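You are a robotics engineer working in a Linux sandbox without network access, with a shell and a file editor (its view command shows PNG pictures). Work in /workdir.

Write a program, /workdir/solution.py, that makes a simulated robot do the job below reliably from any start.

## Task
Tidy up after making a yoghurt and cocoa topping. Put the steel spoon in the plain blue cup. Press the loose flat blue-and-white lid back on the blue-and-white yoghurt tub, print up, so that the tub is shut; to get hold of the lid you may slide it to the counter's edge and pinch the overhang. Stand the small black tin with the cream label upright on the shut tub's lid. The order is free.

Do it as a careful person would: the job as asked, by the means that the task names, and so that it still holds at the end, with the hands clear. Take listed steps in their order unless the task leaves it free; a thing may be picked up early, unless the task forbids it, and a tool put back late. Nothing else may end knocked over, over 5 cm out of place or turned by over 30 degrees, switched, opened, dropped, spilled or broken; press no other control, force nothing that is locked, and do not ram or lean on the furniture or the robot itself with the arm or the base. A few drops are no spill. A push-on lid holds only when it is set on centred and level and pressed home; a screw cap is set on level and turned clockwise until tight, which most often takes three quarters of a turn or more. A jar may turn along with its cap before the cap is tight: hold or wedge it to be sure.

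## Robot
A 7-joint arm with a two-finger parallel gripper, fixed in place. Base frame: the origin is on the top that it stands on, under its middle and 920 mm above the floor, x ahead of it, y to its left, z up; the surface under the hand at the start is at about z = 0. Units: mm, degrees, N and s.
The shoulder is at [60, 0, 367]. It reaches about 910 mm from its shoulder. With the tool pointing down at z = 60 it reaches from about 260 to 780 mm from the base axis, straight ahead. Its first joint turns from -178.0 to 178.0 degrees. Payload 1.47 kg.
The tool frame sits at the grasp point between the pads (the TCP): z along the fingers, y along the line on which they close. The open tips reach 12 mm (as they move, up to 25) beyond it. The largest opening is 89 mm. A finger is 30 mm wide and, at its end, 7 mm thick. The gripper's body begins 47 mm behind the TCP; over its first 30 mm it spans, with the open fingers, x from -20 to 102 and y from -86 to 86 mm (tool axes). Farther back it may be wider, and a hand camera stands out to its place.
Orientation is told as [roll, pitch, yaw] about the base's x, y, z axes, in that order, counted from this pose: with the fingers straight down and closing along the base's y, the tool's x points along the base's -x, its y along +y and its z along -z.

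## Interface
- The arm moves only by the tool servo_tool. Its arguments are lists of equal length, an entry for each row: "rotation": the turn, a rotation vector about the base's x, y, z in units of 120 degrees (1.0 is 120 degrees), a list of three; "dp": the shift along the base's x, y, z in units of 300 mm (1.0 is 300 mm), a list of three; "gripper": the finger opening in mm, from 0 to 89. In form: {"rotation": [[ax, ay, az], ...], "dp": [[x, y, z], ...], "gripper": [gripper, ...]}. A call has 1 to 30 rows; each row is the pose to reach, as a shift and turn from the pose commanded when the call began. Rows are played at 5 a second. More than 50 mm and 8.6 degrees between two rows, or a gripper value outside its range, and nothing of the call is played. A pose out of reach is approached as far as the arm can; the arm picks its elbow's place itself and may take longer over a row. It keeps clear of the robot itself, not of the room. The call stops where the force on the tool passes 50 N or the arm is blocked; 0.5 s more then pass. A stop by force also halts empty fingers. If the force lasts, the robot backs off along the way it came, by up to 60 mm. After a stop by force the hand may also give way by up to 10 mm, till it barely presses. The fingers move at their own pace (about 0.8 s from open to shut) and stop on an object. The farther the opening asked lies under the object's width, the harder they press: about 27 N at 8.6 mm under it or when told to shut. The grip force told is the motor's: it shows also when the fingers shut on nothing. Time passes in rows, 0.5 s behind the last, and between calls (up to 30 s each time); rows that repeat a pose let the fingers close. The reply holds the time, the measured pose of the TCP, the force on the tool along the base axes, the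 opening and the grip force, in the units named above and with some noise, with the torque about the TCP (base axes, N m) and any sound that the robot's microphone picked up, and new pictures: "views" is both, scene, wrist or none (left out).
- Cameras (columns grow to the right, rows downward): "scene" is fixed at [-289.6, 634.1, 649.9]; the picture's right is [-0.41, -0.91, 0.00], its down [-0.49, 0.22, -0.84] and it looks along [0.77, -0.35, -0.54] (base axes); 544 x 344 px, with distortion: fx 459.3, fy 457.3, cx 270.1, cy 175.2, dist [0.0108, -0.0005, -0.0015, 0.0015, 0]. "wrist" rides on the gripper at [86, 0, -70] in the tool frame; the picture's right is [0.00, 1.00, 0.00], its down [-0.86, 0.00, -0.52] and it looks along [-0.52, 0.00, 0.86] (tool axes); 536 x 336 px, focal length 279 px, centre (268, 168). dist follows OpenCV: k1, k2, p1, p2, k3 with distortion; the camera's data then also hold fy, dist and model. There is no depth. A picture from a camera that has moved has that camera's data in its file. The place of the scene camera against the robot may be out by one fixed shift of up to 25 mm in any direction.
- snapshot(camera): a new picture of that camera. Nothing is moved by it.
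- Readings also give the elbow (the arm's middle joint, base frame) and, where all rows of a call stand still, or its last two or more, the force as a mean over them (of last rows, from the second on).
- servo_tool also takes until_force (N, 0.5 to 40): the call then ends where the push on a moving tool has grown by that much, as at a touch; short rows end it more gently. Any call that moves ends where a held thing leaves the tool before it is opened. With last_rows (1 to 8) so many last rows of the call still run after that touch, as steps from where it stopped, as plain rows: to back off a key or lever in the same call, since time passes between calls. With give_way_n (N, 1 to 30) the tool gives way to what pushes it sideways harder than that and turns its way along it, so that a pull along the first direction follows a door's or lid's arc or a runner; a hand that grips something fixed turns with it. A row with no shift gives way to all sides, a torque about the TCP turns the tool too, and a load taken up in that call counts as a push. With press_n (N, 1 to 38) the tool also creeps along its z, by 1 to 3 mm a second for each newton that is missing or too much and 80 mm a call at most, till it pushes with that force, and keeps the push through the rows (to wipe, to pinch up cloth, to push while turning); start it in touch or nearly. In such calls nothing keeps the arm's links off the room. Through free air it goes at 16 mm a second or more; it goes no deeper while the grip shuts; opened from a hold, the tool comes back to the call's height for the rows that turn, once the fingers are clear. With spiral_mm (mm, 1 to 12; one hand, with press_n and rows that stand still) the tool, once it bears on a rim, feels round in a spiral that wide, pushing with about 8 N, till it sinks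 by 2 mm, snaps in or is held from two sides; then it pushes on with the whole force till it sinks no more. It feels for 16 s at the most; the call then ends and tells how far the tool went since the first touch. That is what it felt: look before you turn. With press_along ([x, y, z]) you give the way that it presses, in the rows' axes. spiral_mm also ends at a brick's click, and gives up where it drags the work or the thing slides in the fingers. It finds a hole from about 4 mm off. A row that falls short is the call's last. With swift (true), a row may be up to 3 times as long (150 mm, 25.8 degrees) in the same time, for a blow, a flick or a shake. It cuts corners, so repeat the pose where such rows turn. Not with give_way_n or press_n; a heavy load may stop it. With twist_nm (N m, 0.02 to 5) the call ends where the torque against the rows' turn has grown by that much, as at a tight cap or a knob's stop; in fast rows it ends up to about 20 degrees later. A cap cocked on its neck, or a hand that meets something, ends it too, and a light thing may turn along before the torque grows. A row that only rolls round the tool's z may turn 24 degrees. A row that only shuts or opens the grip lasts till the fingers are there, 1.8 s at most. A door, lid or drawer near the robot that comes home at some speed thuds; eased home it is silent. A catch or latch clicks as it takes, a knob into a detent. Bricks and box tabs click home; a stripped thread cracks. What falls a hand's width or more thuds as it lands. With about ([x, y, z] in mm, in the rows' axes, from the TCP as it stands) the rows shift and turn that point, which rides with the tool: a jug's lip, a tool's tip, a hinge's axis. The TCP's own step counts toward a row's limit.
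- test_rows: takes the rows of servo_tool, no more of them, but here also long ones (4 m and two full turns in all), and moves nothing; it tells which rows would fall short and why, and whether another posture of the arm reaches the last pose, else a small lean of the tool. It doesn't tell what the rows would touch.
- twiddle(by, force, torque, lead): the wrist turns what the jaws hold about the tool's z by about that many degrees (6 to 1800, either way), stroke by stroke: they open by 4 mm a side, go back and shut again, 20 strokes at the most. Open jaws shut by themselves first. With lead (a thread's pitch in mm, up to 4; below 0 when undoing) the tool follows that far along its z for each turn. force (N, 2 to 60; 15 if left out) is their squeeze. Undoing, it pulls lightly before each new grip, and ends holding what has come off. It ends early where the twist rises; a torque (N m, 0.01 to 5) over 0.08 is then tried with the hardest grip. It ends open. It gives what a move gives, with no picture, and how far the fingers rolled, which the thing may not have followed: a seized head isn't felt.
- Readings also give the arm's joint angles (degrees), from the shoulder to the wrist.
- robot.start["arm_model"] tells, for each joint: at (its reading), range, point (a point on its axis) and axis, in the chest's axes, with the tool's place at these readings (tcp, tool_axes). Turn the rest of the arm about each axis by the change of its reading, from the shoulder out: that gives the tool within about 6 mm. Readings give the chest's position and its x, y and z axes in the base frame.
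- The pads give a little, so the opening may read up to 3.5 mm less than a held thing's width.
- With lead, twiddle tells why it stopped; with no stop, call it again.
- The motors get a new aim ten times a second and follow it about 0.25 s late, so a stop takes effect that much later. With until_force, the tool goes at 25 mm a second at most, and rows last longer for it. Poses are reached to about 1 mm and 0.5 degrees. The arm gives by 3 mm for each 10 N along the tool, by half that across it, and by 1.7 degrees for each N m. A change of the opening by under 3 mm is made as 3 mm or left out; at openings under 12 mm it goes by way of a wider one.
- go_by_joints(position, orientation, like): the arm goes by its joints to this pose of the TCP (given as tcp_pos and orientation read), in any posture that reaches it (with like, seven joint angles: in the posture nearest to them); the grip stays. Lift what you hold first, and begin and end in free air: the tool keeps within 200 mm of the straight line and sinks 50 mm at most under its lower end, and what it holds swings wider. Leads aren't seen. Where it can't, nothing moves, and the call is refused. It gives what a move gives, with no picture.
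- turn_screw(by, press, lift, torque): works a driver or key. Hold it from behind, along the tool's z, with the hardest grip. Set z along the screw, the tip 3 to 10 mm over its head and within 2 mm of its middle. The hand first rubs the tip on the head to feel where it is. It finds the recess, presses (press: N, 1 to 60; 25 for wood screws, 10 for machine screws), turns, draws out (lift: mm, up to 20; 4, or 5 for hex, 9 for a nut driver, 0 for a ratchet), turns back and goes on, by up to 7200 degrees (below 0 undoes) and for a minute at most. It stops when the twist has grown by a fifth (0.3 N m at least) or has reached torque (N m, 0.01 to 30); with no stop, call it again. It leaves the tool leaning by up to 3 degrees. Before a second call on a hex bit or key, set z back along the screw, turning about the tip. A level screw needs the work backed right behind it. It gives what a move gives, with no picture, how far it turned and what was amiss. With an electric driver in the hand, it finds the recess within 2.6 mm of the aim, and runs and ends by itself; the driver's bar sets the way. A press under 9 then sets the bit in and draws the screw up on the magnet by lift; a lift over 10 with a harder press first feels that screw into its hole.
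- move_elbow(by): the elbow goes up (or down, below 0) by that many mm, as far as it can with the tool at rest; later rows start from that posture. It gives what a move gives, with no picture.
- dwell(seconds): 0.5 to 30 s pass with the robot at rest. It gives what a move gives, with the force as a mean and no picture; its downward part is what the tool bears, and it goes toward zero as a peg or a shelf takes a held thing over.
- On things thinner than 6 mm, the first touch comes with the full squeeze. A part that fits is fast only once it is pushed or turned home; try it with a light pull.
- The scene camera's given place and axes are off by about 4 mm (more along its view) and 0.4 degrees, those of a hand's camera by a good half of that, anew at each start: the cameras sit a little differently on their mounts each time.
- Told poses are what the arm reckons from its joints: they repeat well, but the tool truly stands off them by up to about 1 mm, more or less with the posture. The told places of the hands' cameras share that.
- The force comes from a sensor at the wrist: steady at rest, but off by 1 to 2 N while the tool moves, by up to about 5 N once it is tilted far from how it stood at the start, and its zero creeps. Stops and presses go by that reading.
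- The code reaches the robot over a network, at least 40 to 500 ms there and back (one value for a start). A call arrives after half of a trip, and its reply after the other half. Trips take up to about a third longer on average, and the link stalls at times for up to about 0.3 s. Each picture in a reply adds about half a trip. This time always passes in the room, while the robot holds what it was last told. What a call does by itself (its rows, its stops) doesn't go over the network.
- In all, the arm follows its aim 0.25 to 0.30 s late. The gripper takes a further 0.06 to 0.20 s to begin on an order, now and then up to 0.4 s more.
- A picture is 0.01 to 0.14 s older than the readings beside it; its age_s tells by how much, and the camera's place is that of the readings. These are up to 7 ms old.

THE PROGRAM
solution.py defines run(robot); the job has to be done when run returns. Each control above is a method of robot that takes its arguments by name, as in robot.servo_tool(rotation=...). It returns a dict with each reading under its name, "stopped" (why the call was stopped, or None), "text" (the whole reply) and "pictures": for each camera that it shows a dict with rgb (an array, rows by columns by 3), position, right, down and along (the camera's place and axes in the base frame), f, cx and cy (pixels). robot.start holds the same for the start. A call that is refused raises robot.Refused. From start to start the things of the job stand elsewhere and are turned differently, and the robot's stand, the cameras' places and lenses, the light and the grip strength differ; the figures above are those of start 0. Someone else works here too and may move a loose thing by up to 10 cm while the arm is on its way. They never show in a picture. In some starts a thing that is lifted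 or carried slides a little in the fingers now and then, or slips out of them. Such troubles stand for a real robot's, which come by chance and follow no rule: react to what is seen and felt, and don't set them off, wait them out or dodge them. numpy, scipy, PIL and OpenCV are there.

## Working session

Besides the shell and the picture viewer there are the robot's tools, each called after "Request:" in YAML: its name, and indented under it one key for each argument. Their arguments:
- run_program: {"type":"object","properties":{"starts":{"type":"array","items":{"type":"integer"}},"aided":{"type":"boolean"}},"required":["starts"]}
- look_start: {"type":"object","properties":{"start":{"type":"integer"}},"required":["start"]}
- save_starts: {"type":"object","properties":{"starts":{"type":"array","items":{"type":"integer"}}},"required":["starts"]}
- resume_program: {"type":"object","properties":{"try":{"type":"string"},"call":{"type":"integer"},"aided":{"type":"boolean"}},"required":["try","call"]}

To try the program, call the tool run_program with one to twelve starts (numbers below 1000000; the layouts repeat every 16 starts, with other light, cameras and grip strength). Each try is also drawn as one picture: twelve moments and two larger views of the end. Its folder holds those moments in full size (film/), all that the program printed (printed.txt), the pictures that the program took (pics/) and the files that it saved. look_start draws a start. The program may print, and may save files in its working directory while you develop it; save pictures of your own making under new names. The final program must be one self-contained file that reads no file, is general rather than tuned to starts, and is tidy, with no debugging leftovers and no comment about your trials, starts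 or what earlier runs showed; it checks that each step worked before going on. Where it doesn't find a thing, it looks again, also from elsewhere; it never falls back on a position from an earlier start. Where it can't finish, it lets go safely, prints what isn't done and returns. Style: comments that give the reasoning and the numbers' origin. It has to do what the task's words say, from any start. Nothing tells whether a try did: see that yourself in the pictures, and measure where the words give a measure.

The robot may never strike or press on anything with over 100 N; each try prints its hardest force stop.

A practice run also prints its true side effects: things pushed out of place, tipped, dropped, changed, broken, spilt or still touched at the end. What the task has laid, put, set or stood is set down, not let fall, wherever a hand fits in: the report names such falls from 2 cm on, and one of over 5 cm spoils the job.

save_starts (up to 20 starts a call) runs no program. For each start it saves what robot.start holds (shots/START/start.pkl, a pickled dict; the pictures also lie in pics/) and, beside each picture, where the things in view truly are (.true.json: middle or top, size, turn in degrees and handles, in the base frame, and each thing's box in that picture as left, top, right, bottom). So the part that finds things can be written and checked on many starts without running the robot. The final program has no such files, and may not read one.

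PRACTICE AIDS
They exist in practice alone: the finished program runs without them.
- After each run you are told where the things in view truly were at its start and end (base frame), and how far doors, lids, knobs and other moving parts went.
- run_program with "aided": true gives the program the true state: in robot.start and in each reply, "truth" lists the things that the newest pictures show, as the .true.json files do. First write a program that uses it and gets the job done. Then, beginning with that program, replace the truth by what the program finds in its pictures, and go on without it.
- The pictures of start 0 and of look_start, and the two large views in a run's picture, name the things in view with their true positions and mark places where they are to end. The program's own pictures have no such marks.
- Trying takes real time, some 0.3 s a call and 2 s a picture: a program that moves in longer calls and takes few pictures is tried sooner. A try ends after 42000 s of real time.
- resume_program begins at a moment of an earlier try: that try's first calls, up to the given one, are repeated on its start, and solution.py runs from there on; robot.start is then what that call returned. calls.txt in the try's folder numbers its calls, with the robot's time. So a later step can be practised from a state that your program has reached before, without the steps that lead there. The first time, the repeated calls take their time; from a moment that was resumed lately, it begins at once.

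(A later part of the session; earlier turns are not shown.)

```bash
cd /workdir; cat src/3_plan.py src/4_routes.py
```

```text
# ------------------------------------------------------------------------------------ planning

# A stop of a route. `near` names what the fingers and their load are meant to come close to on
# the way there, and `load` gives balls (x, y, z, radius) round the held thing, in the tool frame.
Stop = namedtuple("Stop", "p R opening near load", defaults=(OPEN, (), ()))
Route = namedtuple("Route", "stops price choice", defaults=((),))
Plan = namedtuple("Plan", "cost route first last")    # with the joint angles at its two ends

# Balls (x, y, z, radius) round the hand in the tool frame, as measured on it: its body, the camera
# with its strut, the box on its back and the wrist with its plug.
BODY = [(0, side * y, z, r) for y, z, r in ((29, -68, 25), (24, -100, 30), (18, -132, 34)) for side in (-1, 0, 1)]
BODY += [(93, 0, -83, 21), (58, 0, -108, 12)] + [(-43, y, z, 18) for y in (-7, 7) for z in (-95, -107)]
BODY += [(0, -42, -163, 13)] + [(0, 0, z, 41) for z in (-170, -205, -240)]


def finger_balls(opening):
    """Balls round the fingers and their knuckles, which swing out and back as they open."""
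    tip, half = tip_reach(opening), opening / 2
    knuckle = [np.interp(opening, [0, 50, OPEN], track) for track in ([43, 63, 74], [-46, -55, -68])]
    balls = [(x, half + 5, tip - back, 7) for x in (-8, 8) for back in (7, 20, 33, 46)]
    balls += [(0, half + 18, tip - 58, 13), (0, *knuckle, 13)]
    return [(x, side * y, z, r) for x, y, z, r in balls for side in (-1, 1)]


def arm_balls(points, axes):
    """Balls round the last joints' housings and the forearm, with their radii."""
    wrist, elbow = points[:, 5], points[:, 3]
    centres = [points[:, 6], wrist + 30 * axes[:, 5], wrist - 30 * axes[:, 5]]
    centres += [wrist + share * (elbow - wrist) for share in (0.2, 0.4, 0.6, 0.8, 1.0)]
    return np.stack(centres, 1), np.array([44, 46, 46, 52, 62, 70, 70, 70.0])


def outside(sideways, above):
    """Distance from a solid, given those from its side and its top; below zero inside it."""
    return np.hypot(np.maximum(sideways, 0), np.maximum(above, 0)) + np.minimum(np.maximum(sideways, above), 0)


class Room:
    """What is known to stand about: the job's things, the counter and other clutter."""

    def __init__(self):
        self.things = {}     # name -> upright cylinders (centre, radius, top)
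        self.edge = None
        self.clutter = None

    def gaps(self, X):
        """Distance of the points X from each solid, by name."""
        x, y, z = np.moveaxis(X, -1, 0)
        gaps = {name: np.min([outside(np.hypot(x - c[0], y - c[1]) - r, z - top) for c, r, top in parts], 0)
                for name, parts in self.things.items()}
        # The robot's own stand, a plate 100 mm high, and its column up to the shoulder.
        gaps["stand"] = np.minimum(outside(np.maximum(np.abs(x) - 160, np.abs(y - 35) - 190), z - 100),
                                   outside(np.hypot(x - 60, y) - 110, z - 450))
        gaps["counter"] = z if self.edge is None else outside(self.edge.into_aisle(X), z)
        return gaps

    def risk(self, X, radii, exempt=0, near=()):
        """Terms of the cost of a stack of ball sets; the first `exempt` balls may touch `near`."""
        terms = {}
        for name, gap in self.gaps(X).items():
            gap = (gap - radii)[:, exempt * (name in near):].min(1)
            terms[name] = np.where(gap > 1, 30 * np.exp(-np.maximum(gap, 0) / 10), np.inf)
        if self.clutter is not None:    # it is taken for larger than it is, so it rules no route out
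            gap = (self.clutter.gap(X) - radii).min(1)
            terms["clutter"] = 20 * np.exp(-np.maximum(gap, 0) / 10) + 3 * np.maximum(-gap, 0)
        if self.edge is not None:
            # Black things do not show on the black counter. Appliances stand at the back, so
            # the less of the hand is low down there, the better.
            deep = np.clip((self.edge.inside(X) + radii - 230) / 60, 0, 1)
            low = np.clip((250 - X[..., 2] + radii) / 40, 0, 1)
            terms["unseen"] = (deep * low * radii ** 2).sum(1) / 1500
        return terms


class Planner:
    """Ranks routes by clearance, by ease of reach and by their own price."""

    def __init__(self, kinematics, room):
        self.kin, self.room = kinematics, room

    @staticmethod
    def sample(routes):
        """Poses of all routes side by side, 35 mm and 12 degrees apart at most, each with its stop."""
        legs = [(np.array([s.p for s in stops]), np.array([s.R for s in stops]), stops[0])
                for stops in zip(*(route.stops for route in routes))]
        samples = [legs[0]]
        for a, b in zip(legs, legs[1:]):
            count = int(max(np.linalg.norm(b[0] - a[0], axis=1).max() / 35, angle_between(a[1], b[1]).max() / 12)) + 1
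            samples += [(*blend(a, b, (i + 1) / count), b[2]) for i in range(count)]
        return samples

    def hand_risk(self, p, R, stop):
        free = [*stop.load, *finger_balls(stop.opening)]
        balls = np.array(free + BODY, float)
        return self.room.risk(p[:, None] + balls[:, :3] @ R.transpose(0, 2, 1), balls[:, 3], len(free), stop.near)

    @staticmethod
    def worst(terms_along_the_way):
        return sum(np.max([terms[name] for terms in terms_along_the_way], 0) for name in terms_along_the_way[0])

    def rank(self, routes, q_now, by_joints):
        """The possible routes as plans, best first.

        With by_joints the first stop is reached in any posture; else it is where the arm stands.
        """
        samples = self.sample(routes)
        cost = self.worst([self.hand_risk(*sample) for sample in samples]) + [route.price for route in routes]
        which = np.flatnonzero(np.isfinite(cost))
        if by_joints and len(which):
            which, q = self.postures(which, samples[0], q_now)
        else:
            q = np.tile(q_now, (len(which), 1))
        if not len(which):
            return []
        first, travel = q, np.abs(q - q_now).sum(1) / 4
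        terms = []
        for p, R, _ in samples:
            last = q
            q, miss, agility = self.kin.solve(q, p[which], R[which], 5)
            travel = travel + np.abs(q - last).sum(1) / 2
            margin = np.degrees(np.minimum(q - self.kin.limits[:, 0], self.kin.limits[:, 1] - q).min(1))
            terms.append(self.room.risk(*arm_balls(*self.kin.forward(q)[2:])))
            terms[-1].update(reach=np.where(miss < 2, 0.5 / (agility + 0.01), np.inf), limits=30 * np.exp(-margin / 8))
        total = cost[which] + travel + self.worst(terms)
        return [Plan(total[i], routes[which[i]], first[i], q[i]) for i in np.argsort(total) if np.isfinite(total[i])]

    def postures(self, which, entry, q_now):
        """The distinct elbow-up postures in which the arm reaches the routes' first stops."""
        guesses = self.kin.guesses(entry[0][which])
        which = np.repeat(which, guesses.shape[1])
        q, miss, _ = self.kin.solve(guesses.reshape(-1, 7), entry[0][which], entry[1][which], 26, raise_elbow=20)
        good = (miss < 2) & (np.abs(q[:, 2]) < 0.5)
        which, q = which[good], q[good]
        distinct = np.unique(np.column_stack([which, np.round(q / 0.3)]), axis=0, return_index=True)[1]
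        return which[distinct], q[distinct]


def view_routes(target, height, shoulder):
    """Poses from which the wrist camera, at this height, looks at the target: best straight down."""
    away = azimuth(target - shoulder)
    routes = []
    for slant in (0, 8, 16, 24, 32, 40):
        camera = at(target - heading(away) * np.tan(np.radians(slant)) * (height - target[2]), height)
        tip = Rotation.from_rotvec(heading(away - 90) * np.radians(slant)).as_matrix()
        for yaw in range(-150, 181, 30):
            R = tip @ leaning(away + yaw, CAMERA_LEAN)
            routes.append(Route([Stop(camera - R @ CAMERA_AT, R)], slant / 2 + abs(yaw) / 60))
    return routes


# -------------------------------------------------------------------------------------- routes

OVERHANG_AT = 21.0    # the lid's middle this far inside the edge: it lies safe and juts out by 28
PINCH_DEPTH = 11.0    # a finger is only 7 mm thick for its first 13 mm, and that must clear the rim
LID_DIP = 8.0         # far side down, so that it reaches the rim before the lower finger does
TIN_GRIP = np.array([8.0, 57.0])    # TCP short of the tin's axis, and its height: pads under the cap
SPOON_GRIP = 103.0    # from the bowl's middle: the fingers stay over the cup's rim
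SPOON_OPENING = 30.0


def shapes(name, sighting):
    """A thing as upright cylinders. A cup with a way has the spoon leaning that way in it."""
    p = sighting.p
    if name == "spoon":
        handle = [(p + along * sighting.way, 7.0, SPOON_H) for along in np.arange(25, SPOON_L - BOWL_R, 10.5)]
        return [(p, BOWL_R, SPOON_H)] + handle
    if name == "tin":
        return [(p, CAP_R, p[2] - KNOB_H + CAP_H), (p, KNOB_R, p[2])]
    if name == "cup" and sighting.way is not None:
        return [(p, CUP_R, CUP_H)] + [(p + (CUP_R + out) * sighting.way, 10.0, CUP_H + 15 + 1.5 * out) for out in (0, 12, 24, 36)]
    return [(p, {"lid": LID_R, "tub": TUB_R, "cup": CUP_R}[name], p[2])]


def lid_balls(hold):
    """The pinched lid, which lies about square to the tool's y."""
    return [(*(hold.middle + [41 * c, 0, 41 * s]), 9) for c, s, _ in AROUND[::2]]


def push_stops(lid, az, length, lean):
    """Two finger tips behind the lid push it like a V, which keeps it from running off sideways.

    Leaning over the lid takes the hand's body away from whatever stands behind it.
    """
    way, upright, R, opening = heading(az), leaning(az, 0), leaning(az, -lean), 70.0
    # The pads' front corners run 3 mm over the counter and bear on the lid 35 mm to each side.
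    behind = np.sqrt(LID_R ** 2 - (opening / 2) ** 2) + (LID_H - 3) * np.tan(np.radians(lean))
    start = at(lid - behind * way, 3) - R @ [FINGER_W / 2, 0, tip_reach(opening)]
    load = [(*((at(lid, 5) + 41 * side - start) @ R), 9) for side in AROUND[::2]]
    goal, back = start + length * way, (6 + lean / 4) * way
    low = [(start - 8 * way - 25 * R[:, 2], ()), (start - 8 * way, ()), (goal, load), (goal - back, ()), (goal - back + 25 * UP, ())]
    before, after = ([Stop(at(p - 20 * way, z), upright, opening) for z in (TRAVEL_Z, 135)] for p in (lid, lid + length * way))
    return before + [Stop(p, R, opening, ("lid", "counter"), balls) for p, balls in low] + after[::-1]


MEANT_HOLD = Hold(np.array([0, 0, LID_R - PINCH_DEPTH + tip_reach(LID_H)]), 0.0)


def pinch_stops(lid, az, side, inwards):
    """Down in the aisle, on to the overhang, and soon back over the counter in case the lid slips."""
    way, R = heading(az), lying(az, side)
    grip = lid - R @ MEANT_HOLD.middle
    before = [Stop(at(grip - back * way, z), R, 40.0, ("lid",))
              for back, z in ((40, TRAVEL_Z), (40, 125), (40, LID_H / 2), (0, LID_H / 2))]
    return before + [Stop(at(grip + ahead * way, z), R, LID_H, ("lid", "counter"), lid_balls(MEANT_HOLD))
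                     for ahead, z in ((0, 22), (inwards, 70), (inwards, 215))]


def cover_stops(tub, az, side, hold):
    """The lid comes down dipping and a little too far, and is drawn back till its far skirt is
    about to bear on the rim. The lower finger is then drawn out from under the near side."""
    way, level, dipping = heading(az), lying(az, side), lying(az, side, LID_DIP - hold.droop)
    # At this height the far skirt is 2.5 mm under the rim and the lower finger 2 mm over it.
    low = TUB_H - 2.5 + LID_H / 2 + LID_R * np.sin(np.radians(LID_DIP))
    carried = [Stop(at(tub + ahead * way, z) - R @ hold.middle, R, LID_H, ("lid", "tub"), lid_balls(hold))
               for ahead, z, R in ((-100, 215, level), (0, 185, level), (3.5, low + 20, dipping),
                                   (3.5, low, dipping), (1.0, low, dipping))]
    free = carried[-1].p + 2.3 * UP     # half of the fingers' opening: the lower one stays where it is
    return carried + [Stop(p, dipping, 14.0, ("lid", "tub"))
                      for p in (free, free - 28 * way, free - 45 * way + 40 * UP, at(free - 60 * way, TRAVEL_Z))]


def press_stops(lid, az, tilt):
    """The lowest edge of the shut finger tips comes down on the lid's middle."""
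    R = leaning(az, tilt)
    touch = lid - R @ [-FINGER_W / 2, 0, tip_reach(0)]
    back = heading(az) * tilt
    return [Stop(p, R, 0.0, ("lid", "tub")) for p in (at(touch - 2 * back, TRAVEL_Z), touch + 70 * UP - back, touch + 10 * UP, touch - 8 * UP)]


def tin_balls(tilt):
    """The held tin, in the frame of a tool that leans by this much."""
    return [(*(leaning(0, tilt).T @ [TIN_GRIP[0], 0, z - TIN_GRIP[1]]), CAP_R) for z in (28, 60)]


def tin_stops(tin, az, tilt, carry_z):
    """Takes the tin by its body, from the side and above: the knob would only lift its loose cap."""
    R, opening = leaning(az, tilt), 84.0
    grip = at(tin - TIN_GRIP[0] * heading(az), TIN_GRIP[1])
    before = grip - 80 * R[:, 2]
    approach = [Stop(p, R, opening) for p in (at(before - 40 * heading(az), TRAVEL_Z), before + 20 * UP, grip - 50 * R[:, 2])]
    lifted = [Stop(p, R, 2 * TIN_R, ("tin", "counter"), tin_balls(tilt)) for p in (grip + 30 * UP, at(grip - 20 * heading(az), carry_z))]
    return approach + [Stop(grip, R, opening, ("tin",))] + lifted


def stack_stops(lid, az, tilt, carry_z):
    """Sets the tin down on the lid's middle, and draws the open fingers back along themselves."""
    R, way = leaning(az, tilt), heading(az)
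    down = at(lid - TIN_GRIP[0] * way, lid[2] + TIN_GRIP[1])
    carried = [Stop(p, R, 2 * TIN_R, ("tin", "lid", "tub"), tin_balls(tilt))
               for p in (at(down - 60 * way, carry_z), down + 45 * UP, down)]
    away = down - 85 * R[:, 2]
    return carried + [Stop(p, R, OPEN, ("tin",)) for p in (away, at(away - 20 * way, TRAVEL_Z + 30))]


def spoon_stops(spoon, askew, carry_z):
    """Takes the handle from above, with the camera towards its end: tilting then lowers the bowl."""
    R = leaning(azimuth(spoon.way) + askew, 0)
    grip = at(spoon.p + SPOON_GRIP * spoon.way, tip_reach(SPOON_OPENING) + 1)
    approach = [Stop(p, R, SPOON_OPENING, ("spoon", "counter"))
                for p in (at(grip - 10 * spoon.way, TRAVEL_Z), at(grip - 10 * spoon.way, 170), grip + 25 * UP, grip)]
    return approach + [Stop(at(grip, carry_z), R, 4.0, ("spoon", "counter"), SPOON_BALLS)]


BOWL_HELD = np.array([-SPOON_GRIP, 0.0, 18.0])      # in the tool frame; it lay on the counter so
SPOON_BALLS = [(*BOWL_HELD, BOWL_R)] + [(x, 0, 22, 7) for x in (-70, -45, -20, 25, 45)]


def dip_stops(cup, az, tilt, aside, carry_z):
    """Stops short and aside, where the camera sees the cup past the spoon. Then lowers the bowl to
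    the cup's floor, with the handle almost at the rim, where it will lean."""
    R, way = leaning(az, tilt), heading(az)
    down = at(cup - 5 * way, CUP_FLOOR + BOWL_R) - R @ BOWL_HELD
    carried = [Stop(p, R, 4.0, ("spoon", "cup"), SPOON_BALLS)
               for p in (at(down - 130 * way + aside * R[:, 1], carry_z), down + 100 * UP + 5 * way, down + 25 * UP, down)]
    away = down - 45 * R[:, 2]
    return carried + [Stop(p, R, SPOON_OPENING, ("spoon",)) for p in (away, at(away - 30 * way, TRAVEL_Z))]


def routes_for(stops, thing, choices, price=lambda *choice: 0.0):
    return [Route(stops(thing, *choice), price(*choice), choice) for choice in choices]
```

```bash
cd /workdir; cat src/5_job.py
```

```text
# ----------------------------------------------------------------------------------------- job

SEE = {"lid": see_lid, "tub": see_tub, "cup": see_cup, "tin": see_tin, "spoon": see_spoon}
SURE = 0.62     # the things score 0.7 to 1 in a clear view, their look-alikes under 0.6


class Job:
    def __init__(self, robot):
        self.robot, self.arm, self.room = robot, Arm(robot), Room()
        self.kinematics = Kinematics(robot.start)
        self.planner = Planner(self.kinematics, self.room)
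        self.known = {}       # name -> its newest sighting
        self.done = set()     # the things that are where they belong
        self.missed = {}      # name -> where a close look failed to show it
        self.trail = []       # the stops that lead back to free air
        self.taken_at = None  # the stop of the trail at which the held thing was taken
        self.last_view = None

    # ---- getting about

    def enter(self, plans, what):
        """Goes to the start of the best plan that the robot can follow, and returns its route."""
        for plan in plans[:10]:
            entry = plan.route.stops[0]
            if self.arm.jump(entry.p, entry.R, plan.first):
                if abs(self.arm.opening - entry.opening) > 1:
                    self.arm.grip(entry.opening)
                if len(plan.route.stops) == 1 or self.arm.can_follow(plan.route.stops[1:]):
                    self.trail = [entry]
                    return plan.route
        raise Trouble(f"there is no clear way to {what}")

    def plan(self, routes):
        return self.planner.rank(routes, self.arm.q, by_joints=True)

    def plan_on(self, stop, q, routes):
        """Plans for going on from a stop, at which the arm has the joint angles q."""
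        return self.planner.rank([r._replace(stops=[stop] + r.stops) for r in routes], q, by_joints=False)

    def plan_fetch(self, picks, places):
        """Ranks the best ways to take a thing by how well it can then be put down."""
        plans = []
        for pick in self.plan(picks)[:30]:
            sequel = self.plan_on(pick.route.stops[-1], pick.last, places(*pick.route.choice))
            if sequel:
                plans.append(pick._replace(cost=pick.cost + sequel[0].cost))
            if len(plans) == 6:
                break
        return sorted(plans, key=lambda plan: plan.cost)

    def visit(self, *stops, step=30.0):
        for stop in stops:
            self.arm.move(stop.p, stop.R, step)
            self.trail.append(stop)

    def creep(self, stop, step=3.0):
        """The last stretch to a thing, on which the hand should meet nothing."""
        if self.arm.feel(stop.p, 6.0, step):
            raise Trouble("the hand met something on its way")
        self.trail.append(stop)

    def take(self, name, least, most):
        self.taken_at = self.trail[-1]
        self.arm.grip(0.0)
        if not least <= self.arm.width <= most:
            raise Trouble(f"the fingers did not close on the {name}")

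    def let_go(self, way_out, step=30.0):
        """Opens the fingers and leaves by these stops."""
        self.taken_at, self.trail = None, way_out[::-1]
        self.arm.grip(way_out[0].opening)
        self.leave(step)

    def leave(self, step=30.0):
        """Goes back along the trail. What is still held is put back where it was taken."""
        while self.trail:
            stop = self.trail.pop()
            if stop is self.taken_at:
                self.arm.feel(stop.p, 4.0)
                self.arm.grip(stop.opening)
                self.taken_at = None
            else:
                self.arm.move(stop.p, stop.R, step)
                step = 30.0

    def recover(self):
        """Gets the hand empty and into free air after any trouble."""
        for _ in range(len(self.trail) + 2):
            if self.taken_at is not None and self.arm.width < 1.5:
                # It has slipped out and may lie on the trail now, so the way out is straight up.
                inwards = 30 * unit(self.kinematics.shoulder - self.arm.p)
                self.trail = [Stop(at(self.arm.p + inwards, max(self.arm.p[2], TRAVEL_Z)), self.arm.R)]
                self.taken_at = None
            try:
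                return self.leave()
            except Trouble:
                continue

    # ---- looking

    def remember(self, name, sighting):
        self.known[name] = sighting
        self.room.things[name] = shapes(name, sighting)
        if name == "lid" and self.covered() and ("tub" not in self.known or apart(self.known["tub"].p, sighting.p) > 15):
            self.remember("tub", Sighting(sighting.score, at(sighting.p, TUB_H)))
        return sighting

    def covered(self):
        return "lid" in self.known and self.known["lid"].p[2] > TUB_H

    def view(self, target, height=TRAVEL_Z + 110):
        """A picture from over the target, or from as near to that as the arm reaches."""
        self.enter(self.plan(view_routes(target, height, self.kinematics.shoulder)), "a place to look from")
        self.trail, self.last_view = [], self.arm.clear_picture()
        return self.last_view

    def on_counter(self, sightings):
        return (s for s in sightings if self.room.edge is None or -25 < self.room.edge.inside(s.p) < 650)

    def take_stock(self, pictures, names):
        """Notes where these things show best; views from straight above count most."""
        for name in names:
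            seen = [s._replace(score=s.score - picture.slant(s.p) / 400)
                    for picture in pictures for s in self.on_counter(SEE[name](picture)) if s.score >= SURE]
            if seen:
                self.remember(name, best(seen, 0))
        if self.room.clutter is not None:
            for picture in pictures:
                self.room.clutter.carve(picture, [part for parts in self.room.things.values() for part in parts])

    def loose(self):
        """The things that are still to be kept track of."""
        settled = self.done | ({"tub"} if self.covered() else set()) | ({"cup"} if "spoon" in self.done else set())
        return [name for name in SEE if name not in settled]

    def survey(self, offset=0.0):
        """Pictures of the counter from its edge to its back, 600 mm to each side of the lid's place."""
        edge, pictures = self.room.edge, []
        for along, inside in ((260, 130), (260, 400), (0, 400), (-260, 400), (-260, 130), (0, 170)):
            try:
                pictures.append(self.view(edge.point + (along + offset) * edge.along + (inside - abs(offset) / 2) * edge.inward, 500))
            except Trouble:
                continue    # that place is under the robot or far out of its reach
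        return pictures

    def first_sight_of_lid(self):
        """The lid from above. The fixed camera gives hints; failing that, the arm looks round."""
        pictures = [self.arm.clear_picture(), self.arm.picture("scene")]
        hints = sorted((peak for picture in pictures for peak in best_places(picture, lid_look, LID_H)), key=lambda peak: -peak[0])
        ahead = azimuth(self.arm.p - self.kinematics.shoulder)
        around = [at(self.kinematics.shoulder + 480 * heading(ahead + turn), LID_H) for turn in (0, 35, -35, 70, -70)]
        for place, height in [(hint, TRAVEL_Z + 110) for _, hint in hints[:3]] + [(place, 600) for place in around]:
            try:
                picture = self.view(place, height)
                lid = best(see_lid(picture), SURE)
                if lid and picture.slant(lid.p) > 10:
                    picture = self.view(lid.p)
                    lid = best(see_lid(picture), SURE)
            except Trouble:
                continue
            if lid:
                return self.remember("lid", lid), picture
        raise Trouble("the lid is nowhere to be seen")

    def calibrate(self):
        """Sights the lid's label from two sides and two heights, to learn how the camera sits."""
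        lid, pictures, labels = self.known["lid"].p, [], []
        away = azimuth(lid - self.kinematics.shoulder)

        def stops(_, yaw, low):
            R = leaning(away + yaw, CAMERA_LEAN)
            return [Stop(at(lid + aside * R[:, 1], z) - R @ CAMERA_AT, R)
                    for aside, z in ((-130, TRAVEL_Z + 110), (0, low), (130, TRAVEL_Z + 110))]

        for side in (1, -1):
            choices = [(side * yaw, low) for yaw in (90, 70, 50, 30) for low in (230, 270, 330)]
            route = self.enter(self.plan(routes_for(stops, None, choices, lambda yaw, low: (low - abs(yaw)) / 10)), "the lid")
            for stop in route.stops:
                self.trail = [route.stops[0]]
                self.arm.move(stop.p, stop.R)
                picture = self.arm.clear_picture()
                label = best(see_lid(picture, [LID_H], near=lid, within=130), 0.8)
                if label:
                    pictures.append(picture)
                    labels.append(self.remember("lid", label).p)
            self.trail = []
        error = camera_error(pictures, labels) if len(labels) >= 4 else None
        if error is None:
            raise Trouble("the sightings of the lid disagree")
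        self.arm.camera_error = error
        return pictures

    def get_bearings(self):
        lid, picture = self.first_sight_of_lid()
        self.room.edge = Edge([picture], lid.p)
        pictures = self.survey()
        self.room.edge = Edge(pictures + [picture], lid.p)
        self.take_stock(pictures + [picture], ["tub", "cup", "tin", "spoon"])
        pictures += self.calibrate()
        self.room.edge = Edge([picture.correct(self.arm.camera_error) for picture in pictures], lid.p)
        self.room.clutter = Clutter(self.room.edge)
        self.take_stock(pictures, [])

    def find(self, name):
        """Where a thing is now, from straight above. Looks round, and further, if it has gone."""
        offsets = [0, 120, -120]
        for _ in range(8):
            if name in self.known:
                aim = self.known[name].p
                picture = self.view(aim, max(TRAVEL_Z + 110, aim[2] + 250))
                seen = best(self.on_counter(SEE[name](picture)), SURE)
                self.take_stock([picture], [other for other in self.loose() if other != name])
                if seen and np.linalg.norm(self.remember(name, seen).p - aim) < 40:
                    return seen
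                if seen:
                    continue
                del self.known[name]
                self.room.things.pop(name, None)
            if not offsets:
                break
            self.take_stock(self.survey(offsets.pop(0)), {name, *self.loose()})
        raise Trouble(f"the {name} is nowhere to be seen")

    def confirm(self, name, seen):
        """Takes in what a close look showed of a thing that should be where it was.

        If it does not show, the step starts over from above. Should it then be found at the same
        place, it is only hidden from this side, and the look from above holds.
        """
        before = self.known[name]
        if seen is None:
            if name in self.missed and apart(self.missed[name], before.p) < 6:
                return before
            self.missed[name] = before.p
            raise Trouble(f"the {name} is not where it was")
        self.remember(name, seen)
        if apart(seen.p, before.p) > 10 or (seen.way is not None and seen.way @ before.way < 0.98):
            raise Trouble(f"the {name} has been moved")
        return seen

    def glance(self, name):
        return self.confirm(name, best(SEE[name](self.arm.clear_picture(), near=self.known[name].p, within=130)))

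    def carry(self, routes, what):
        """Carries what is held to the first stop of the best route from here, and gives its choice."""
        here = self.trail[-1]._replace(p=self.arm.p, R=self.arm.R)
        for plan in self.plan_on(here, self.arm.q, routes)[:10]:
            if self.arm.can_follow(plan.route.stops[1:]):
                self.visit(plan.route.stops[1], step=20.0)
                return plan.route.choice
        raise Trouble(f"there is no clear way to {what}")

    def azimuths(self, target, spread):
        """Ways to come at a target: round the one from the robot and the one from the counter's edge."""
        middle = azimuth(unit(at(target - self.kinematics.shoulder, 0)) + self.room.edge.inward)
        return middle + np.arange(-spread, spread + 1, 10.0)

    # ---- the lid

    def push_lid(self, lid):
        edge = self.room.edge
        out = azimuth(-edge.inward)

        def price(az, length, lean):
            goal = lid.p + length * heading(az)
            room_to_pinch = edge.into_aisle(goal - 400 * edge.inward)
            return abs(az - out) / 5 + lean / 8 + max(200 - room_to_pinch, 0) / 8 + 25 * (edge.inside(goal) > OVERHANG_AT + 1)

        pushes = [(out + turn, (edge.inside(lid.p) - OVERHANG_AT) / np.cos(np.radians(turn))) for turn in range(-60, 61, 10)]
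        pushes += [(out + turn, 70.0) for turn in (-110, -90, 90, 110)]    # aside first, if it is hemmed in
        choices = [(*push, lean) for push in pushes for lean in (0, 14, 28)]
        route = self.enter(self.plan(routes_for(push_stops, lid.p, choices, price)), "push the lid")
        self.visit(route.stops[1])
        lid = self.glance("lid")
        over, behind, pushed, *way_out = push_stops(lid.p, *route.choice)[2:]
        self.visit(over)
        self.creep(behind)
        if self.arm.feel(pushed.p, 8.0, step=5.0):
            self.trail[2:] = [over._replace(p=self.arm.p + 60 * UP)]
            raise Trouble("the lid does not slide")
        self.remember("lid", lid._replace(p=lid.p + route.choice[1] * heading(route.choice[0])))
        self.trail = way_out[::-1]
        self.leave()

    def sight_hold(self, picture, hold):
        """How the lid sits in the fingers now: it may have drooped or slid."""
        hold = see_held_lid(picture, self.arm.p, self.arm.R, hold)
        if hold is None or hold.droop > 20 or hold.middle[2] > MEANT_HOLD.middle[2] + PINCH_DEPTH - 2:
            raise Trouble("the lid sits badly in the fingers")
        return hold

    def cover_tub(self, lid):
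        inward = azimuth(self.room.edge.inward)

        def places(az, side, inwards, hold=MEANT_HOLD):
            tub = self.known["tub"].p
            return routes_for(cover_stops, tub, [(way, side, hold) for way in self.azimuths(tub, 90)])

        choices = [(inward + turn, side, inwards) for turn in range(-30, 31, 10) for side in (1, -1) for inwards in (50, 0)]
        picks = routes_for(pinch_stops, lid.p, choices, lambda az, side, inwards: abs(az - inward) / 10 + 4 * (not inwards))
        route = self.enter(self.plan_fetch(picks, places), "pinch the lid")
        _, look, before, grip, *lifted = route.stops
        self.visit(look)
        self.glance("lid")      # a check only: this view is too flat to aim by
        self.visit(before)
        self.creep(grip)
        self.take("lid", 6.0, 12.0)
        self.visit(*lifted, step=15.0)
        del self.room.things["lid"]
        hold = self.sight_hold(self.arm.picture(), MEANT_HOLD)
        az, side, _ = self.carry(places(*route.choice, hold), "the tub")
        # Lid and tub are measured in the same picture, so that the camera's errors cancel.
        for stage in (1, 2):
            self.visit(cover_stops(self.known["tub"].p, az, side, hold)[stage], step=15.0)
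            picture = self.arm.picture()
            hold, tub = self.sight_hold(picture, hold), see_tub_from_side(picture, self.known["tub"].p)
            tub = self.confirm("tub", None if tub is None else Sighting(1.0, tub))
        over, low, hooked, free, *way_out = cover_stops(tub.p, az, side, hold)[2:]
        self.visit(over)
        self.creep(low)
        self.arm.move(hooked.p, hooked.R, step=1.0)
        self.arm.opening = free.opening
        self.arm.move(free.p, free.R, step=1.0)
        self.remember("lid", Sighting(1.0, at(tub.p, SHUT_H)))
        self.let_go(way_out, step=4.0)

    def press_lid(self, lid):
        choices = [(az, tilt) for az in self.azimuths(lid.p, 90)[::2] for tilt in (10, 20, 30, 40)]
        route = self.enter(self.plan(routes_for(press_stops, lid.p, choices, lambda az, tilt: tilt / 15)), "press the lid")
        _, high, over, under = route.stops
        self.visit(high, over)
        if not self.arm.feel(under.p, 3.0):
            raise Trouble("the lid is not on the tub")
        for force in (15, 25, 32, 38):
            self.arm.play([(self.arm.p, self.arm.R)] * 8, press_n=force, press_along=[0, 0, -1], give_way_n=1)
            if "snap" in self.arm.reply.get("heard", ""):
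                self.done.add("lid")
                break
        self.arm.move(self.arm.p + 35 * UP)
        self.trail.pop()
        self.leave()

    def shut_tub(self):
        for _ in range(8):
            lid = self.find("lid")
            if self.covered():
                self.press_lid(lid)
            elif self.room.edge.inside(lid.p) > OVERHANG_AT + 5:
                self.push_lid(lid)
            else:
                self.find("tub")
                self.cover_tub(lid)
            if "lid" in self.done:
                return

    # ---- the spoon

    def spoon_in_cup(self):
        cup = self.find("cup")
        way = see_handle_in_cup(self.last_view, cup.p)
        if way is not None:
            self.remember("cup", cup._replace(way=way))
            self.room.things.pop("spoon", None)
            self.done.add("spoon")
        return way is not None

    def stow_spoon(self):
        if self.spoon_in_cup():
            return
        spoon, cup = self.find("spoon"), self.known["cup"].p

        def price(az, tilt, aside, carry_z):    # the handle is best left pointing away from later work
            later = [self.known[name].p for name in ("tin", "tub") if name in self.known]
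            return tilt / 8 + sum(max(220 - apart(cup + 80 * heading(az), place), 0) / 10 for place in later)

        def places(askew, carry_z):
            choices = [(az, tilt, aside, carry_z) for az in self.azimuths(cup, 120)[::2] for tilt in (55, 63) for aside in (-90, 90)]
            return routes_for(dip_stops, cup, choices, price)

        choices = [(askew, z) for askew in (0, -6, 6) for z in (260, 330)]
        picks = routes_for(spoon_stops, spoon, choices, lambda askew, z: abs(askew) + z / 50)
        route = self.enter(self.plan_fetch(picks, places), "the spoon")
        self.visit(route.stops[1])
        over, grip, lifted = spoon_stops(self.glance("spoon"), *route.choice)[2:]
        self.visit(over)
        # The handle is only 3 mm thick, so the tips first feel for the counter.
        self.arm.feel(grip.p - 3 * UP, 2.5)
        self.visit(grip._replace(p=self.arm.p + 1.2 * UP))
        self.take("spoon", 2.0, 12.0)
        self.visit(lifted, step=20.0)
        del self.room.things["spoon"]
        choice = self.carry(places(*route.choice), "the cup")
        high, over, down, *way_out = dip_stops(self.glance("cup").p, *choice)[1:]
        self.visit(high, step=20.0)
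        if self.arm.feel(over.p, 3.0, step=5.0):
            raise Trouble("the spoon did not go into the cup")
        self.arm.feel(down.p - 8 * UP, 1.5)
        self.let_go(way_out, step=15.0)
        if not self.spoon_in_cup():
            raise Trouble("the spoon does not show in the cup")

    # ---- the tin

    def tin_on_tub(self):
        if self.find("tin").p[2] > SHUT_H + KNOB_H / 2:
            self.done.add("tin")
        return "tin" in self.done

    def stand_tin(self):
        if "lid" not in self.done:
            raise Trouble("the tub is not shut")
        if self.tin_on_tub():
            return
        # The held tin will hide the lid, so that is looked at last of all before.
        lid, tin = self.find("lid").p, self.known["tin"].p

        def places(az, tilt, carry_z):
            return routes_for(stack_stops, lid, [(way, tilt, carry_z) for way in self.azimuths(lid, 90)])

        choices = [(az, tilt, z) for az in self.azimuths(tin, 70) for tilt in (36, 42, 48, 54, 60, 66) for z in (235, 280)]
        picks = routes_for(tin_stops, tin, choices, lambda az, tilt, z: abs(tilt - 48) / 6 + z / 50)
        route = self.enter(self.plan_fetch(picks, places), "the tin")
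        for stage in (1, 2):
            self.visit(tin_stops(tin, *route.choice)[stage])
            tin = self.glance("tin").p
        grip, *lifted = tin_stops(tin, *route.choice)[3:]
        self.creep(grip, step=5.0)
        self.take("tin", 64.0, 72.5)
        self.visit(*lifted, step=15.0)
        del self.room.things["tin"]
        over, down, *way_out = stack_stops(lid, *self.carry(places(*route.choice), "the tub"))[1:]
        self.visit(over, step=15.0)
        if not self.arm.feel(down.p - 8 * UP, 2.5):
            raise Trouble("the tin did not come down on the lid")
        self.remember("tin", Sighting(1.0, lid + KNOB_H * UP))
        self.let_go(way_out, step=15.0)
        if not self.tin_on_tub():
            raise Trouble("the tin does not stand on the tub")


def run(robot):
    job = Job(robot)
    # The tin goes last, so that the arm never has to work beside the tall stack.
    steps = {"lid": job.shut_tub, "spoon": job.stow_spoon, "tin": job.stand_tin}
    for _ in range(6):
        for name, step in steps.items():
            try:
                if job.room.clutter is None:
                    job.get_bearings()
                if name not in job.done:
                    step()
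            except (Trouble, robot.Refused) as trouble:
                print(f"{name}: {trouble}")
                job.recover()
    print("done:", sorted(job.done))
```

```bash
cd /workdir; cat dev/trace.py dev/lib.py dev/tr.sh dev/showlog.py dev/ev5.py dev/sub.py
```

```text
# ---- practice overlay
import pickle as _pk, time as _tm, traceback as _tb, warnings as _w
_w.simplefilter('ignore')
_NM={'lid':'lid','tub':'dairy tub','cup':'bean cup','tin':'cocoa tin','spoon':'cupping spoon'}
class _Spy:
    def __init__(s,r): s.r=r; s.start=r.start; s.Refused=r.Refused; s.log=[]; s.f=open('trace.txt','w'); s.T={}; s.last=r.start; s.n=0; s.job=None
    def say(s,*a): print(*a,file=s.f); s.f.flush()
    def __getattr__(s,k):
        def call(**kw):
            import sys
            fr=sys._getframe(1); chain=[]
            while fr and fr.f_code.co_name not in('run','_run0'): chain.append(fr.f_code.co_name); fr=fr.f_back
            tag='<'.join(c for c in chain if c not in('_ent','_rec','_sh','clear_picture','enter','play','picture','<genexpr>','<lambda>'))
            s.n+=1
            try: r=getattr(s.r,k)(**kw)
            except s.Refused as e: s.say(s.n,tag,k,'REFUSED',str(e)[:150]); raise
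            ch=''
            for t in r.get('truth',[]):
                o=s.T.get(t['name']); s.T[t['name']]=t
                if o and 'tilt' in t and t['name'] in (*_NM.values(),'cocoa tin lid','coffee box','recipe block') and (np.abs(np.subtract(o['centre'],t['centre'])).max()>0 or o['tilt']!=t['tilt']): ch+=f" [{t['name']} {np.array(t['centre']).astype(int)} tilt {t['tilt']} yaw {t['yaw']}]"
            if k=='snapshot': s.log.append((f'{s.n} {tag}',kw['camera'],r,s.last,None if s.job is None else s.job.arm.camera_error)); s.say(s.n,tag,'PIC',len(s.log)-1,ch)
            elif k=='test_rows': s.say(s.n,tag,r['text'][:120])
            else:
                s.last=r; ex={a:str(b)[:200] for a,b in r.items() if a not in _KN and not a.startswith('stopped in')}
                s.say(s.n,tag,'t',r['t'],r['tcp_pos'],'F',r['ft_force'],'w',r['gripper_width'],'q',np.round(r['joint angles']).astype(int),(r['stopped'] or '')[:60],ex or '',ch)
            return r
        return call
_KN=['stopped','text','t','tcp_pos','orientation','ft_force','wrist_torque','gripper_width','finger_force','joint angles','elbow',"joints allow a turn about the tool's z of",'chest position','chest axes','truth','pictures','stops so far','mean force']
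_run0=run; _init0=Job.__init__; _rem0=Job.remember; _ent0=Job.enter; _rec0=Job.recover
def _init(s,r): _init0(s,r); r.job=s
def _rem(s,name,x):
    t=s.robot.T.get(_NM[name]); e=''
    if t:
        p=np.array(t['centre'])+(heading(t['yaw'])*(86-BOWL_R) if name=='spoon' else 0); e=(x.p-p)[:2].round(1)
    s.robot.say('    seen',name,x.p.round(1),'%.2f'%x.score,'err',e); return _rem0(s,name,x)
def _ent(s,plans,what):
    if 'look' not in what: s.robot.say('    plans',what,[(round(float(p.cost),1),np.round(p.route.choice,0).tolist()) for p in plans[:4]],np.degrees(plans[0].last).round() if plans else '', 'cam',s.arm.camera_error.round(2))
    return _ent0(s,plans,what)
def _rec(s): s.robot.say('    RECOVER',_tb.format_exc().splitlines()[-1]); return _rec0(s)
_sh0=Job.sight_hold
def _sh(s,pic,hold):
    h=_sh0(s,pic,hold); t=s.robot.T['lid'] if s.robot.T else None
    s.robot.say('    hold',h.middle.round(1),h.droop,'' if not t else ('err',(s.arm.p+s.arm.R@h.middle-t['centre']).round(1))); return h
Job.sight_hold=_sh
Job.__init__=_init; Job.remember=_rem; Job.enter=_ent; Job.recover=_rec
def run(robot):
    spy=_Spy(robot)
    try:
        _run0(spy)
    finally:
        spy.say('cpu',_tm.process_time()); _pk.dump(spy.log,open('log.pkl','wb'))
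import warnings,glob,types,sys,os
warnings.simplefilter('ignore')
for _f in sorted(glob.glob('/workdir/src/[1-9]*.py')): exec(compile(open(_f).read(),_f,'exec'))
sys.path.insert(0,'/workdir')
from dev.data import *
def pic_of(e,load=()):
    if e[1]!='wrist': return Picture(e[2]['pictures'][e[1]])
    a=Arm.__new__(Arm); a.note(e[3]); a.picture=lambda: Picture(e[2]['pictures'][e[1]]); return a.clear_picture()
def true_place(T,n):
    nm={'lid':'lid','tub':'dairy tub','cup':'bean cup','tin':'cocoa tin','spoon':'cupping spoon'}[n]; t=T[nm]; p=np.array(t['centre'])
    if n=='spoon': p=p+heading(t['yaw'])*(86-BOWL_R)
    return p
SEE=dict(lid=see_lid,tub=see_tub,cup=see_cup,tin=see_tin,spoon=see_spoon)
def load(run):
    log=pickle.load(open(f'/workdir/runs/{run}/log.pkl','rb')); out=[]; T={}
    for e in log:
        T=dict(T); T.update({t['name']:t for t in e[2].get('truth',[])}); out.append((*e,T))
    return out
def cpic(e):
    p=pic_of(e)
    return p.correct(e[4]) if e[4] is not None and e[1]=='wrist' else p
def overlay(e,pts,scale=3,crop=None):
    pic=cpic(e); im=cv2.resize(np.array(e[2]['pictures'][e[1]]['rgb']),None,fx=scale,fy=scale,interpolation=cv2.INTER_CUBIC); allp=[]
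    for X,col in pts:
        for u,v in pic.pixels(np.reshape(X,(-1,3))):
            cv2.circle(im,(int((u+.5)*scale),int((v+.5)*scale)),1,col,-1); allp.append((u,v))
    if crop:
        c=(np.mean(allp,0)*scale).astype(int); im=np.pad(im,((crop,crop),(crop,crop),(0,0)))[c[1]:c[1]+2*crop,c[0]:c[0]+2*crop]
    return im
#!/bin/bash
# tr.sh RUN from-pattern nlines
sed -e 's/ q \[[^]]*\]//; s/<shut_tub//; s/<get_bearings//; s/  */ /g' runs/$1/trace.txt | grep -v "can_follow" | grep -A${3:-30} -m1 -E "$2" | cut -c1-${4:-200}
import sys,pickle
sys.path.insert(0,'/workdir')
from mont import mont
from PIL import Image, ImageDraw
log=pickle.load(open(sys.argv[1]+'/log.pkl','rb'))
sel=[int(x) for x in sys.argv[2].split(',')] if len(sys.argv)>2 and sys.argv[2]!='all' else range(len(log))
ims=[]
for i in sel:
    tag,cam,r=log[i][:3]
    im=Image.fromarray(r['pictures'][cam]['rgb']); ImageDraw.Draw(im).text((4,4),f'{i} {tag}',fill=(255,255,0)); ims.append(im)
mont(ims,int(sys.argv[3]) if len(sys.argv)>3 else 3,'/tmp/a.png',float(sys.argv[4]) if len(sys.argv)>4 else 1)
exec(open('/workdir/dev/lib.py').read())
np.set_printoptions(suppress=True,linewidth=200)
TF={'029_start0':[2.2,-.97,.92,.19,.24,-.31],'030_start32':[1.84,-2.68,1.5,.25,.16,.11],'030_start34':[-.75,-1.78,6.74,.07,-.06,.09],'030_start35':[2.57,.62,4.28,.24,-.02,.34]}
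for run in sys.argv[1:] or TF:
    for i,e in enumerate(load(run)):
        if 'cover_tub' not in e[0] or not 8<e[3]['gripper_width']<12: continue
        a=Arm.__new__(Arm); a.note(e[3]); pic=Picture(e[2]['pictures']['wrist']).correct(np.array(TF.get(run,e[4])))
        held=np.array([0,0,LID_R-PINCH_DEPTH+tip_reach(LID_H)]); h=see_held_lid(pic,a.p,a.R,Hold(held,0))
        tl=np.array(e[5]['lid']['centre']); tt=at(e[5]['dairy tub']['centre'],TUB_H)
        s=f'{run} {i} z {a.p[2]:.0f} truth held {((tl-a.p)@a.R).round(1)} tilt {e[5]["lid"]["tilt"]-np.degrees(np.arcsin(-a.R[2,2])):.0f} '
        if h: s+=f'held {h[0].round(1)} droop {h[1]} err {((a.p+a.R@h[0]-tl)@a.R).round(1)}'
        if apart(tl,tt)<130:
            t=see_tub_from_side(pic,tt+[1,-1,0]); s+=f' tub err {None if t is None else ((t-tt)@a.R).round(1)}'
        print(s)
def sub(p,pairs):
    s=open(p).read()
    for a,b in pairs:
        if isinstance(a,tuple):
            i=s.index(a[0]); j=s.index(a[1],i) if a[1] else len(s); s=s[:i]+b+s[j:]
        else:
            assert s.count(a)==1,(p,a,s.count(a)); s=s.replace(a,b)
    open(p,'w').write(s)
```

```bash
cd /workdir; for s in 33 37; do echo == $s; dev/tr.sh 033_start$s "plans pinch" 42 190; done
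```

```text
== 33
 plans pinch the lid [(17.8, [-0.0, -1.0, 50.0]), (17.8, [-0.0, 1.0, 50.0]), (17.9, [-0.0, -1.0, 0.0]), (17.9, [-0.0, 1.0, 0.0])] [ 100. 47. -6. 102. -83. 90. -122.] cam [ 1.44 -0.35 -1.89 0
52 jump<cover_tub t 112.2 [168.8, 530.8, 310.0] F [0.0, 0.0, 0.3] w 88.8 
53 grip<cover_tub t 114.1 [169.7, 531.3, 310.0] F [-0.2, -0.1, 0.4] w 40.0 
55 move<visit<cover_tub t 116.4 [169.2, 530.3, 124.5] F [0.0, -0.2, 0.4] w 40.0 
56 glance<cover_tub PIC 19 
 seen lid [272.6 530.8 9.5] 1.00 err [-0.4 -1.2]
57 move<visit<cover_tub t 118.5 [170.0, 531.2, 5.3] F [-0.3, 0.0, 0.4] w 40.0 
58 feel<creep<cover_tub t 122.1 [209.5, 531.0, 4.5] F [0.0, 0.2, 0.5] w 40.0 
59 grip<take<cover_tub t 123.8 [209.5, 531.2, 4.6] F [-0.4, -0.1, 0.1] w 9.6 
60 move<visit<cover_tub t 125.0 [209.6, 530.1, 21.6] F [-0.3, 0.1, 0.3] w 9.6 [lid [273 531 22] tilt 0 yaw -85.0]
61 move<visit<cover_tub t 126.7 [259.0, 531.5, 70.9] F [-0.5, 0.1, 0.0] w 9.6 [lid [323 532 72] tilt 1 yaw -85.0]
62 move<visit<cover_tub t 129.4 [259.1, 530.8, 215.0] F [0.0, 0.2, 0.4] w 9.6 [lid [323 531 215] tilt 1 yaw -85.0]
63 cover_tub PIC 20 
 hold [-3.5 0.5 66.7] 0.5 ('err', array([ 2.8, 3.1, -0.4]))
65 move<visit<carry<cover_tub t 131.4 [303.5, 514.2, 215.1] F [-0.3, 0.3, 0.0] w 9.6 [lid [367 510 215] tilt 0 yaw -89.0]
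66 move<visit<cover_tub t 133.5 [404.5, 505.6, 185.2] F [-0.1, 0.2, 0.3] w 9.6 [lid [468 502 186] tilt 0 yaw -89.0]
67 cover_tub PIC 21 
 hold [-4.3 -0. 66.7] 0.0 ('err', array([ 3.4, 2.7, -0.7]))
 seen tub [469.5 503.5 109. ] 1.00 err [-0.5 -1.5]
68 move<visit<cover_tub t 135.2 [406.0, 504.9, 148.1] F [0.0, -0.3, 0.8] w 9.6 [lid [469 501 139] tilt 8 yaw -89.0]
69 cover_tub PIC 22 
 hold [-2.9 0.4 65.6] 0.5 ('err', array([ 1.8, 1.6, -0.9]))
 seen tub [469.6 503.9 109. ] 1.00 err [-0.4 -1.1]
70 move<visit<cover_tub t 136.5 [408.8, 505.8, 147.1] F [0.3, 0.2, 0.2] w 9.6 [lid [472 501 139] tilt 7 yaw -90.0]
71 feel<creep<cover_tub t 138.6 [408.0, 505.4, 126.4] F [0.2, 0.1, 0.5] w 9.6 [lid [471 501 119] tilt 7 yaw -90.0]
72 move<cover_tub t 139.9 [405.5, 506.5, 127.9] F [-0.7, 0.0, 0.9] w 9.6 [lid [468 502 120] tilt 7 yaw -90.0]
73 move<cover_tub t 141.1 [405.7, 505.9, 128.8] F [0.3, 0.0, 0.3] w 13.7 [lid [469 502 119] tilt 7 yaw -89.0]
 seen lid [469.6 503.9 113. ] 1.00 err [0.6 1.9]
74 grip<let_go<cover_tub t 142.2 [405.5, 506.0, 128.6] F [0.0, -0.2, 0.2] w 13.7 
75 move<leave<let_go<cover_tub t 144.4 [377.4, 508.1, 129.8] F [-0.2, -0.1, 0.0] w 13.7 [lid [463 502 113] tilt 8 yaw -90.0]
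76 move<leave<let_go<cover_tub t 145.5 [360.8, 509.1, 169.2] F [0.2, -0.5, 0.1] w 13.7 
77 move<leave<let_go<cover_tub t 147.2 [345.4, 510.7, 310.0] F [0.3, 0.2, 0.0] w 13.7 
78 jump<view<find t 150.5 [463.5, 466.7, 315.0] F [0.0, 0.0, -0.2] w 13.7 
79 grip<view<find t 152.4 [463.5, 466.7, 315.1] F [-0.2, -0.1, -0.5] w 88.8 
80 view<find PIC 23 
 seen cup [612.7 501. 85. ] 0.89 err [ 0.7 -1. ]
 seen spoon [482.7 398.6 6. ] 0.89 err [ 1. -2.8]
 seen lid [462.6 501. 113. ] 1.00 err [-0.4 -1. ]
 plans press the lid [(4.3, [36.0, 20.0]), (4.3, [56.0, 20.0]), (4.3, [16.0, 10.0]), (4.4, [16.0, 20.0])] [ 54. 39. -3. 103. -12. 19. 27.] cam [ 1.44 -0.35 -1.89 0.08 -0.21 0.16]
81 jump<press_lid t 158.8 [434.3, 481.7, 310.3] F [0.2, -0.1, 0.0] w 88.8 
82 grip<press_lid t 161.0 [434.5, 481.5, 310.0] F [0.1, -0.3, 0.0] w 0.0 
84 move<visit<press_lid t 162.7 [451.6, 492.4, 211.2] F [0.1, -0.2, 0.1] w 0.0 
85 move<visit<press_lid t 164.0 [467.3, 504.2, 152.6] F [0.3, -0.1, 0.3] w 0.0 
== 37
 plans pinch the lid [(18.1, [-0.0, 1.0, 0.0]), (18.1, [-0.0, 1.0, 50.0]), (18.6, [-0.0, -1.0, 0.0]), (18.7, [-0.0, -1.0, 50.0])] [103. 49. -2. 98. -80. 95. 57.] cam [-2.61 -0.37 4.53 -0.16 
52 jump<cover_tub t 125.5 [171.5, 539.4, 309.7] F [-0.2, -0.4, -1.0] w 88.7 
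53 grip<cover_tub t 127.4 [171.0, 539.5, 309.7] F [0.2, -0.2, -0.9] w 39.7 
55 move<visit<cover_tub t 130.1 [170.7, 539.5, 125.2] F [-0.1, -0.2, -0.7] w 39.7 
56 glance<cover_tub PIC 19 
 seen lid [275.6 539.1 9.5] 1.00 err [ 2.6 -0.9]
57 move<visit<cover_tub t 132.8 [171.2, 539.9, 4.7] F [0.0, -0.3, -0.7] w 39.7 
58 feel<creep<cover_tub t 136.6 [211.0, 538.7, 4.0] F [0.1, -0.5, -0.7] w 39.7 
59 grip<take<cover_tub t 138.3 [211.0, 538.7, 4.3] F [0.2, -0.4, 0.2] w 9.9 [lid [274 540 6] tilt 3 yaw -90.0]
60 move<visit<cover_tub t 139.8 [210.8, 540.1, 22.4] F [0.0, -0.3, -0.7] w 9.6 [lid [273 541 23] tilt 2 yaw -90.0]
61 move<visit<cover_tub t 141.5 [210.3, 538.7, 70.1] F [-0.1, -0.2, -0.8] w 9.6 [lid [273 540 71] tilt 2 yaw -90.0]
62 move<visit<cover_tub t 144.4 [210.8, 539.5, 214.9] F [0.1, -0.2, -0.7] w 9.6 [lid [273 541 215] tilt 2 yaw -90.0]
63 cover_tub PIC 20 
 hold [ 4. -0. 52.7] 0.0 ('err', array([-9.5, 2.4, -0.2]))
65 move<visit<carry<cover_tub t 147.8 [298.0, 639.4, 215.3] F [0.2, -0.3, -0.9] w 9.6 [lid [356 663 213] tilt 2 yaw -69.0]
66 move<visit<cover_tub t 150.3 [392.1, 674.7, 184.4] F [0.1, -0.1, -0.8] w 9.6 [lid [450 699 182] tilt 2 yaw -69.0]
67 cover_tub PIC 21 
 hold [ 0.2 -1.7 63.3] 2.0 ('err', array([ 1.2, -1.8, 0.7]))
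 seen tub [440.5 696.8 109. ] 1.00 err [ 2.5 -1.2]
68 move<visit<cover_tub t 152.5 [384.0, 675.9, 146.4] F [0.3, -0.2, -0.7] w 9.6 [lid [442 699 138] tilt 8 yaw -69.0]
69 cover_tub PIC 22 
 hold [-0.1 -1.3 63.6] 1.5 ('err', array([ 1.1, -1. , 0.7]))
 seen tub [442.3 696.9 109. ] 1.00 err [ 4.3 -1.1]
70 move<visit<cover_tub t 154.3 [387.2, 676.0, 146.4] F [0.0, 0.1, -0.6] w 9.6 [lid [444 700 136] tilt 9 yaw -69.0]
71 feel<creep<cover_tub t 156.6 [386.2, 676.3, 130.2] F [-1.1, -2.0, 3.9] w 9.6 [lid [444 700 121] tilt 8 yaw -69.0]
72 move<cover_tub t 158.5 [386.1, 676.2, 130.0] F [0.7, -0.7, 6.9] w 9.6 
73 move<cover_tub t 160.4 [384.8, 675.7, 129.1] F [0.8, 0.6, 6.9] w 14.5 [dairy tub [438 698 55] tilt 1 yaw 127.0] [lid [442 699 118] tilt 13 yaw -69.0]
 seen lid [442.3 696.9 113. ] 1.00 err [ 0.3 -2.1]
74 grip<let_go<cover_tub t 161.7 [384.8, 675.7, 129.1] F [0.8, 0.6, 7.1] w 14.5 
75 move<leave<let_go<cover_tub t 164.2 [355.8, 663.5, 122.6] F [0.0, -0.5, 2.2] w 13.3 [dairy tub [421 691 62] tilt 18 yaw 126.0] [lid [413 687 123] tilt 4 yaw -69.0]
76 move<leave<let_go<cover_tub t 165.6 [341.9, 658.8, 167.9] F [0.5, -0.2, -0.8] w 13.6 [dairy tub [438 698 55] tilt 0 yaw 128.0] [lid [563 677 57] tilt 94 yaw -91.0]
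77 move<leave<let_go<cover_tub t 167.5 [327.7, 653.6, 309.5] F [0.0, -0.1, -0.7] w 13.6 [lid [607 667 5] tilt 180 yaw -105.0]
78 jump<view<find t 170.7 [424.5, 664.4, 315.7] F [0.0, 0.3, -0.4] w 13.6 
79 grip<view<find t 172.8 [424.3, 664.2, 315.5] F [-0.1, 0.2, -0.5] w 88.7 
80 view<find PIC 23 
81 jump<view<survey<find t 178.9 [349.8, 711.9, 390.6] F [0.0, 0.5, -0.5] w 88.7 
82 view<survey<find PIC 24 
83 jump<view<survey<find t 181.3 [565.7, 676.3, 387.6] F [-0.2, 0.4, -0.6] w 88.7 
84 view<survey<find PIC 25 
85 jump<view<survey<find t 183.5 [627.0, 510.9, 395.0] F [0.2, 0.1, -0.4] w 88.7 
86 view<survey<find PIC 26 
87 jump<view<survey<find t 187.0 [617.6, 263.5, 396.2] F [0.1, 0.3, -0.4] w 88.7 
88 view<survey<find PIC 27 
```

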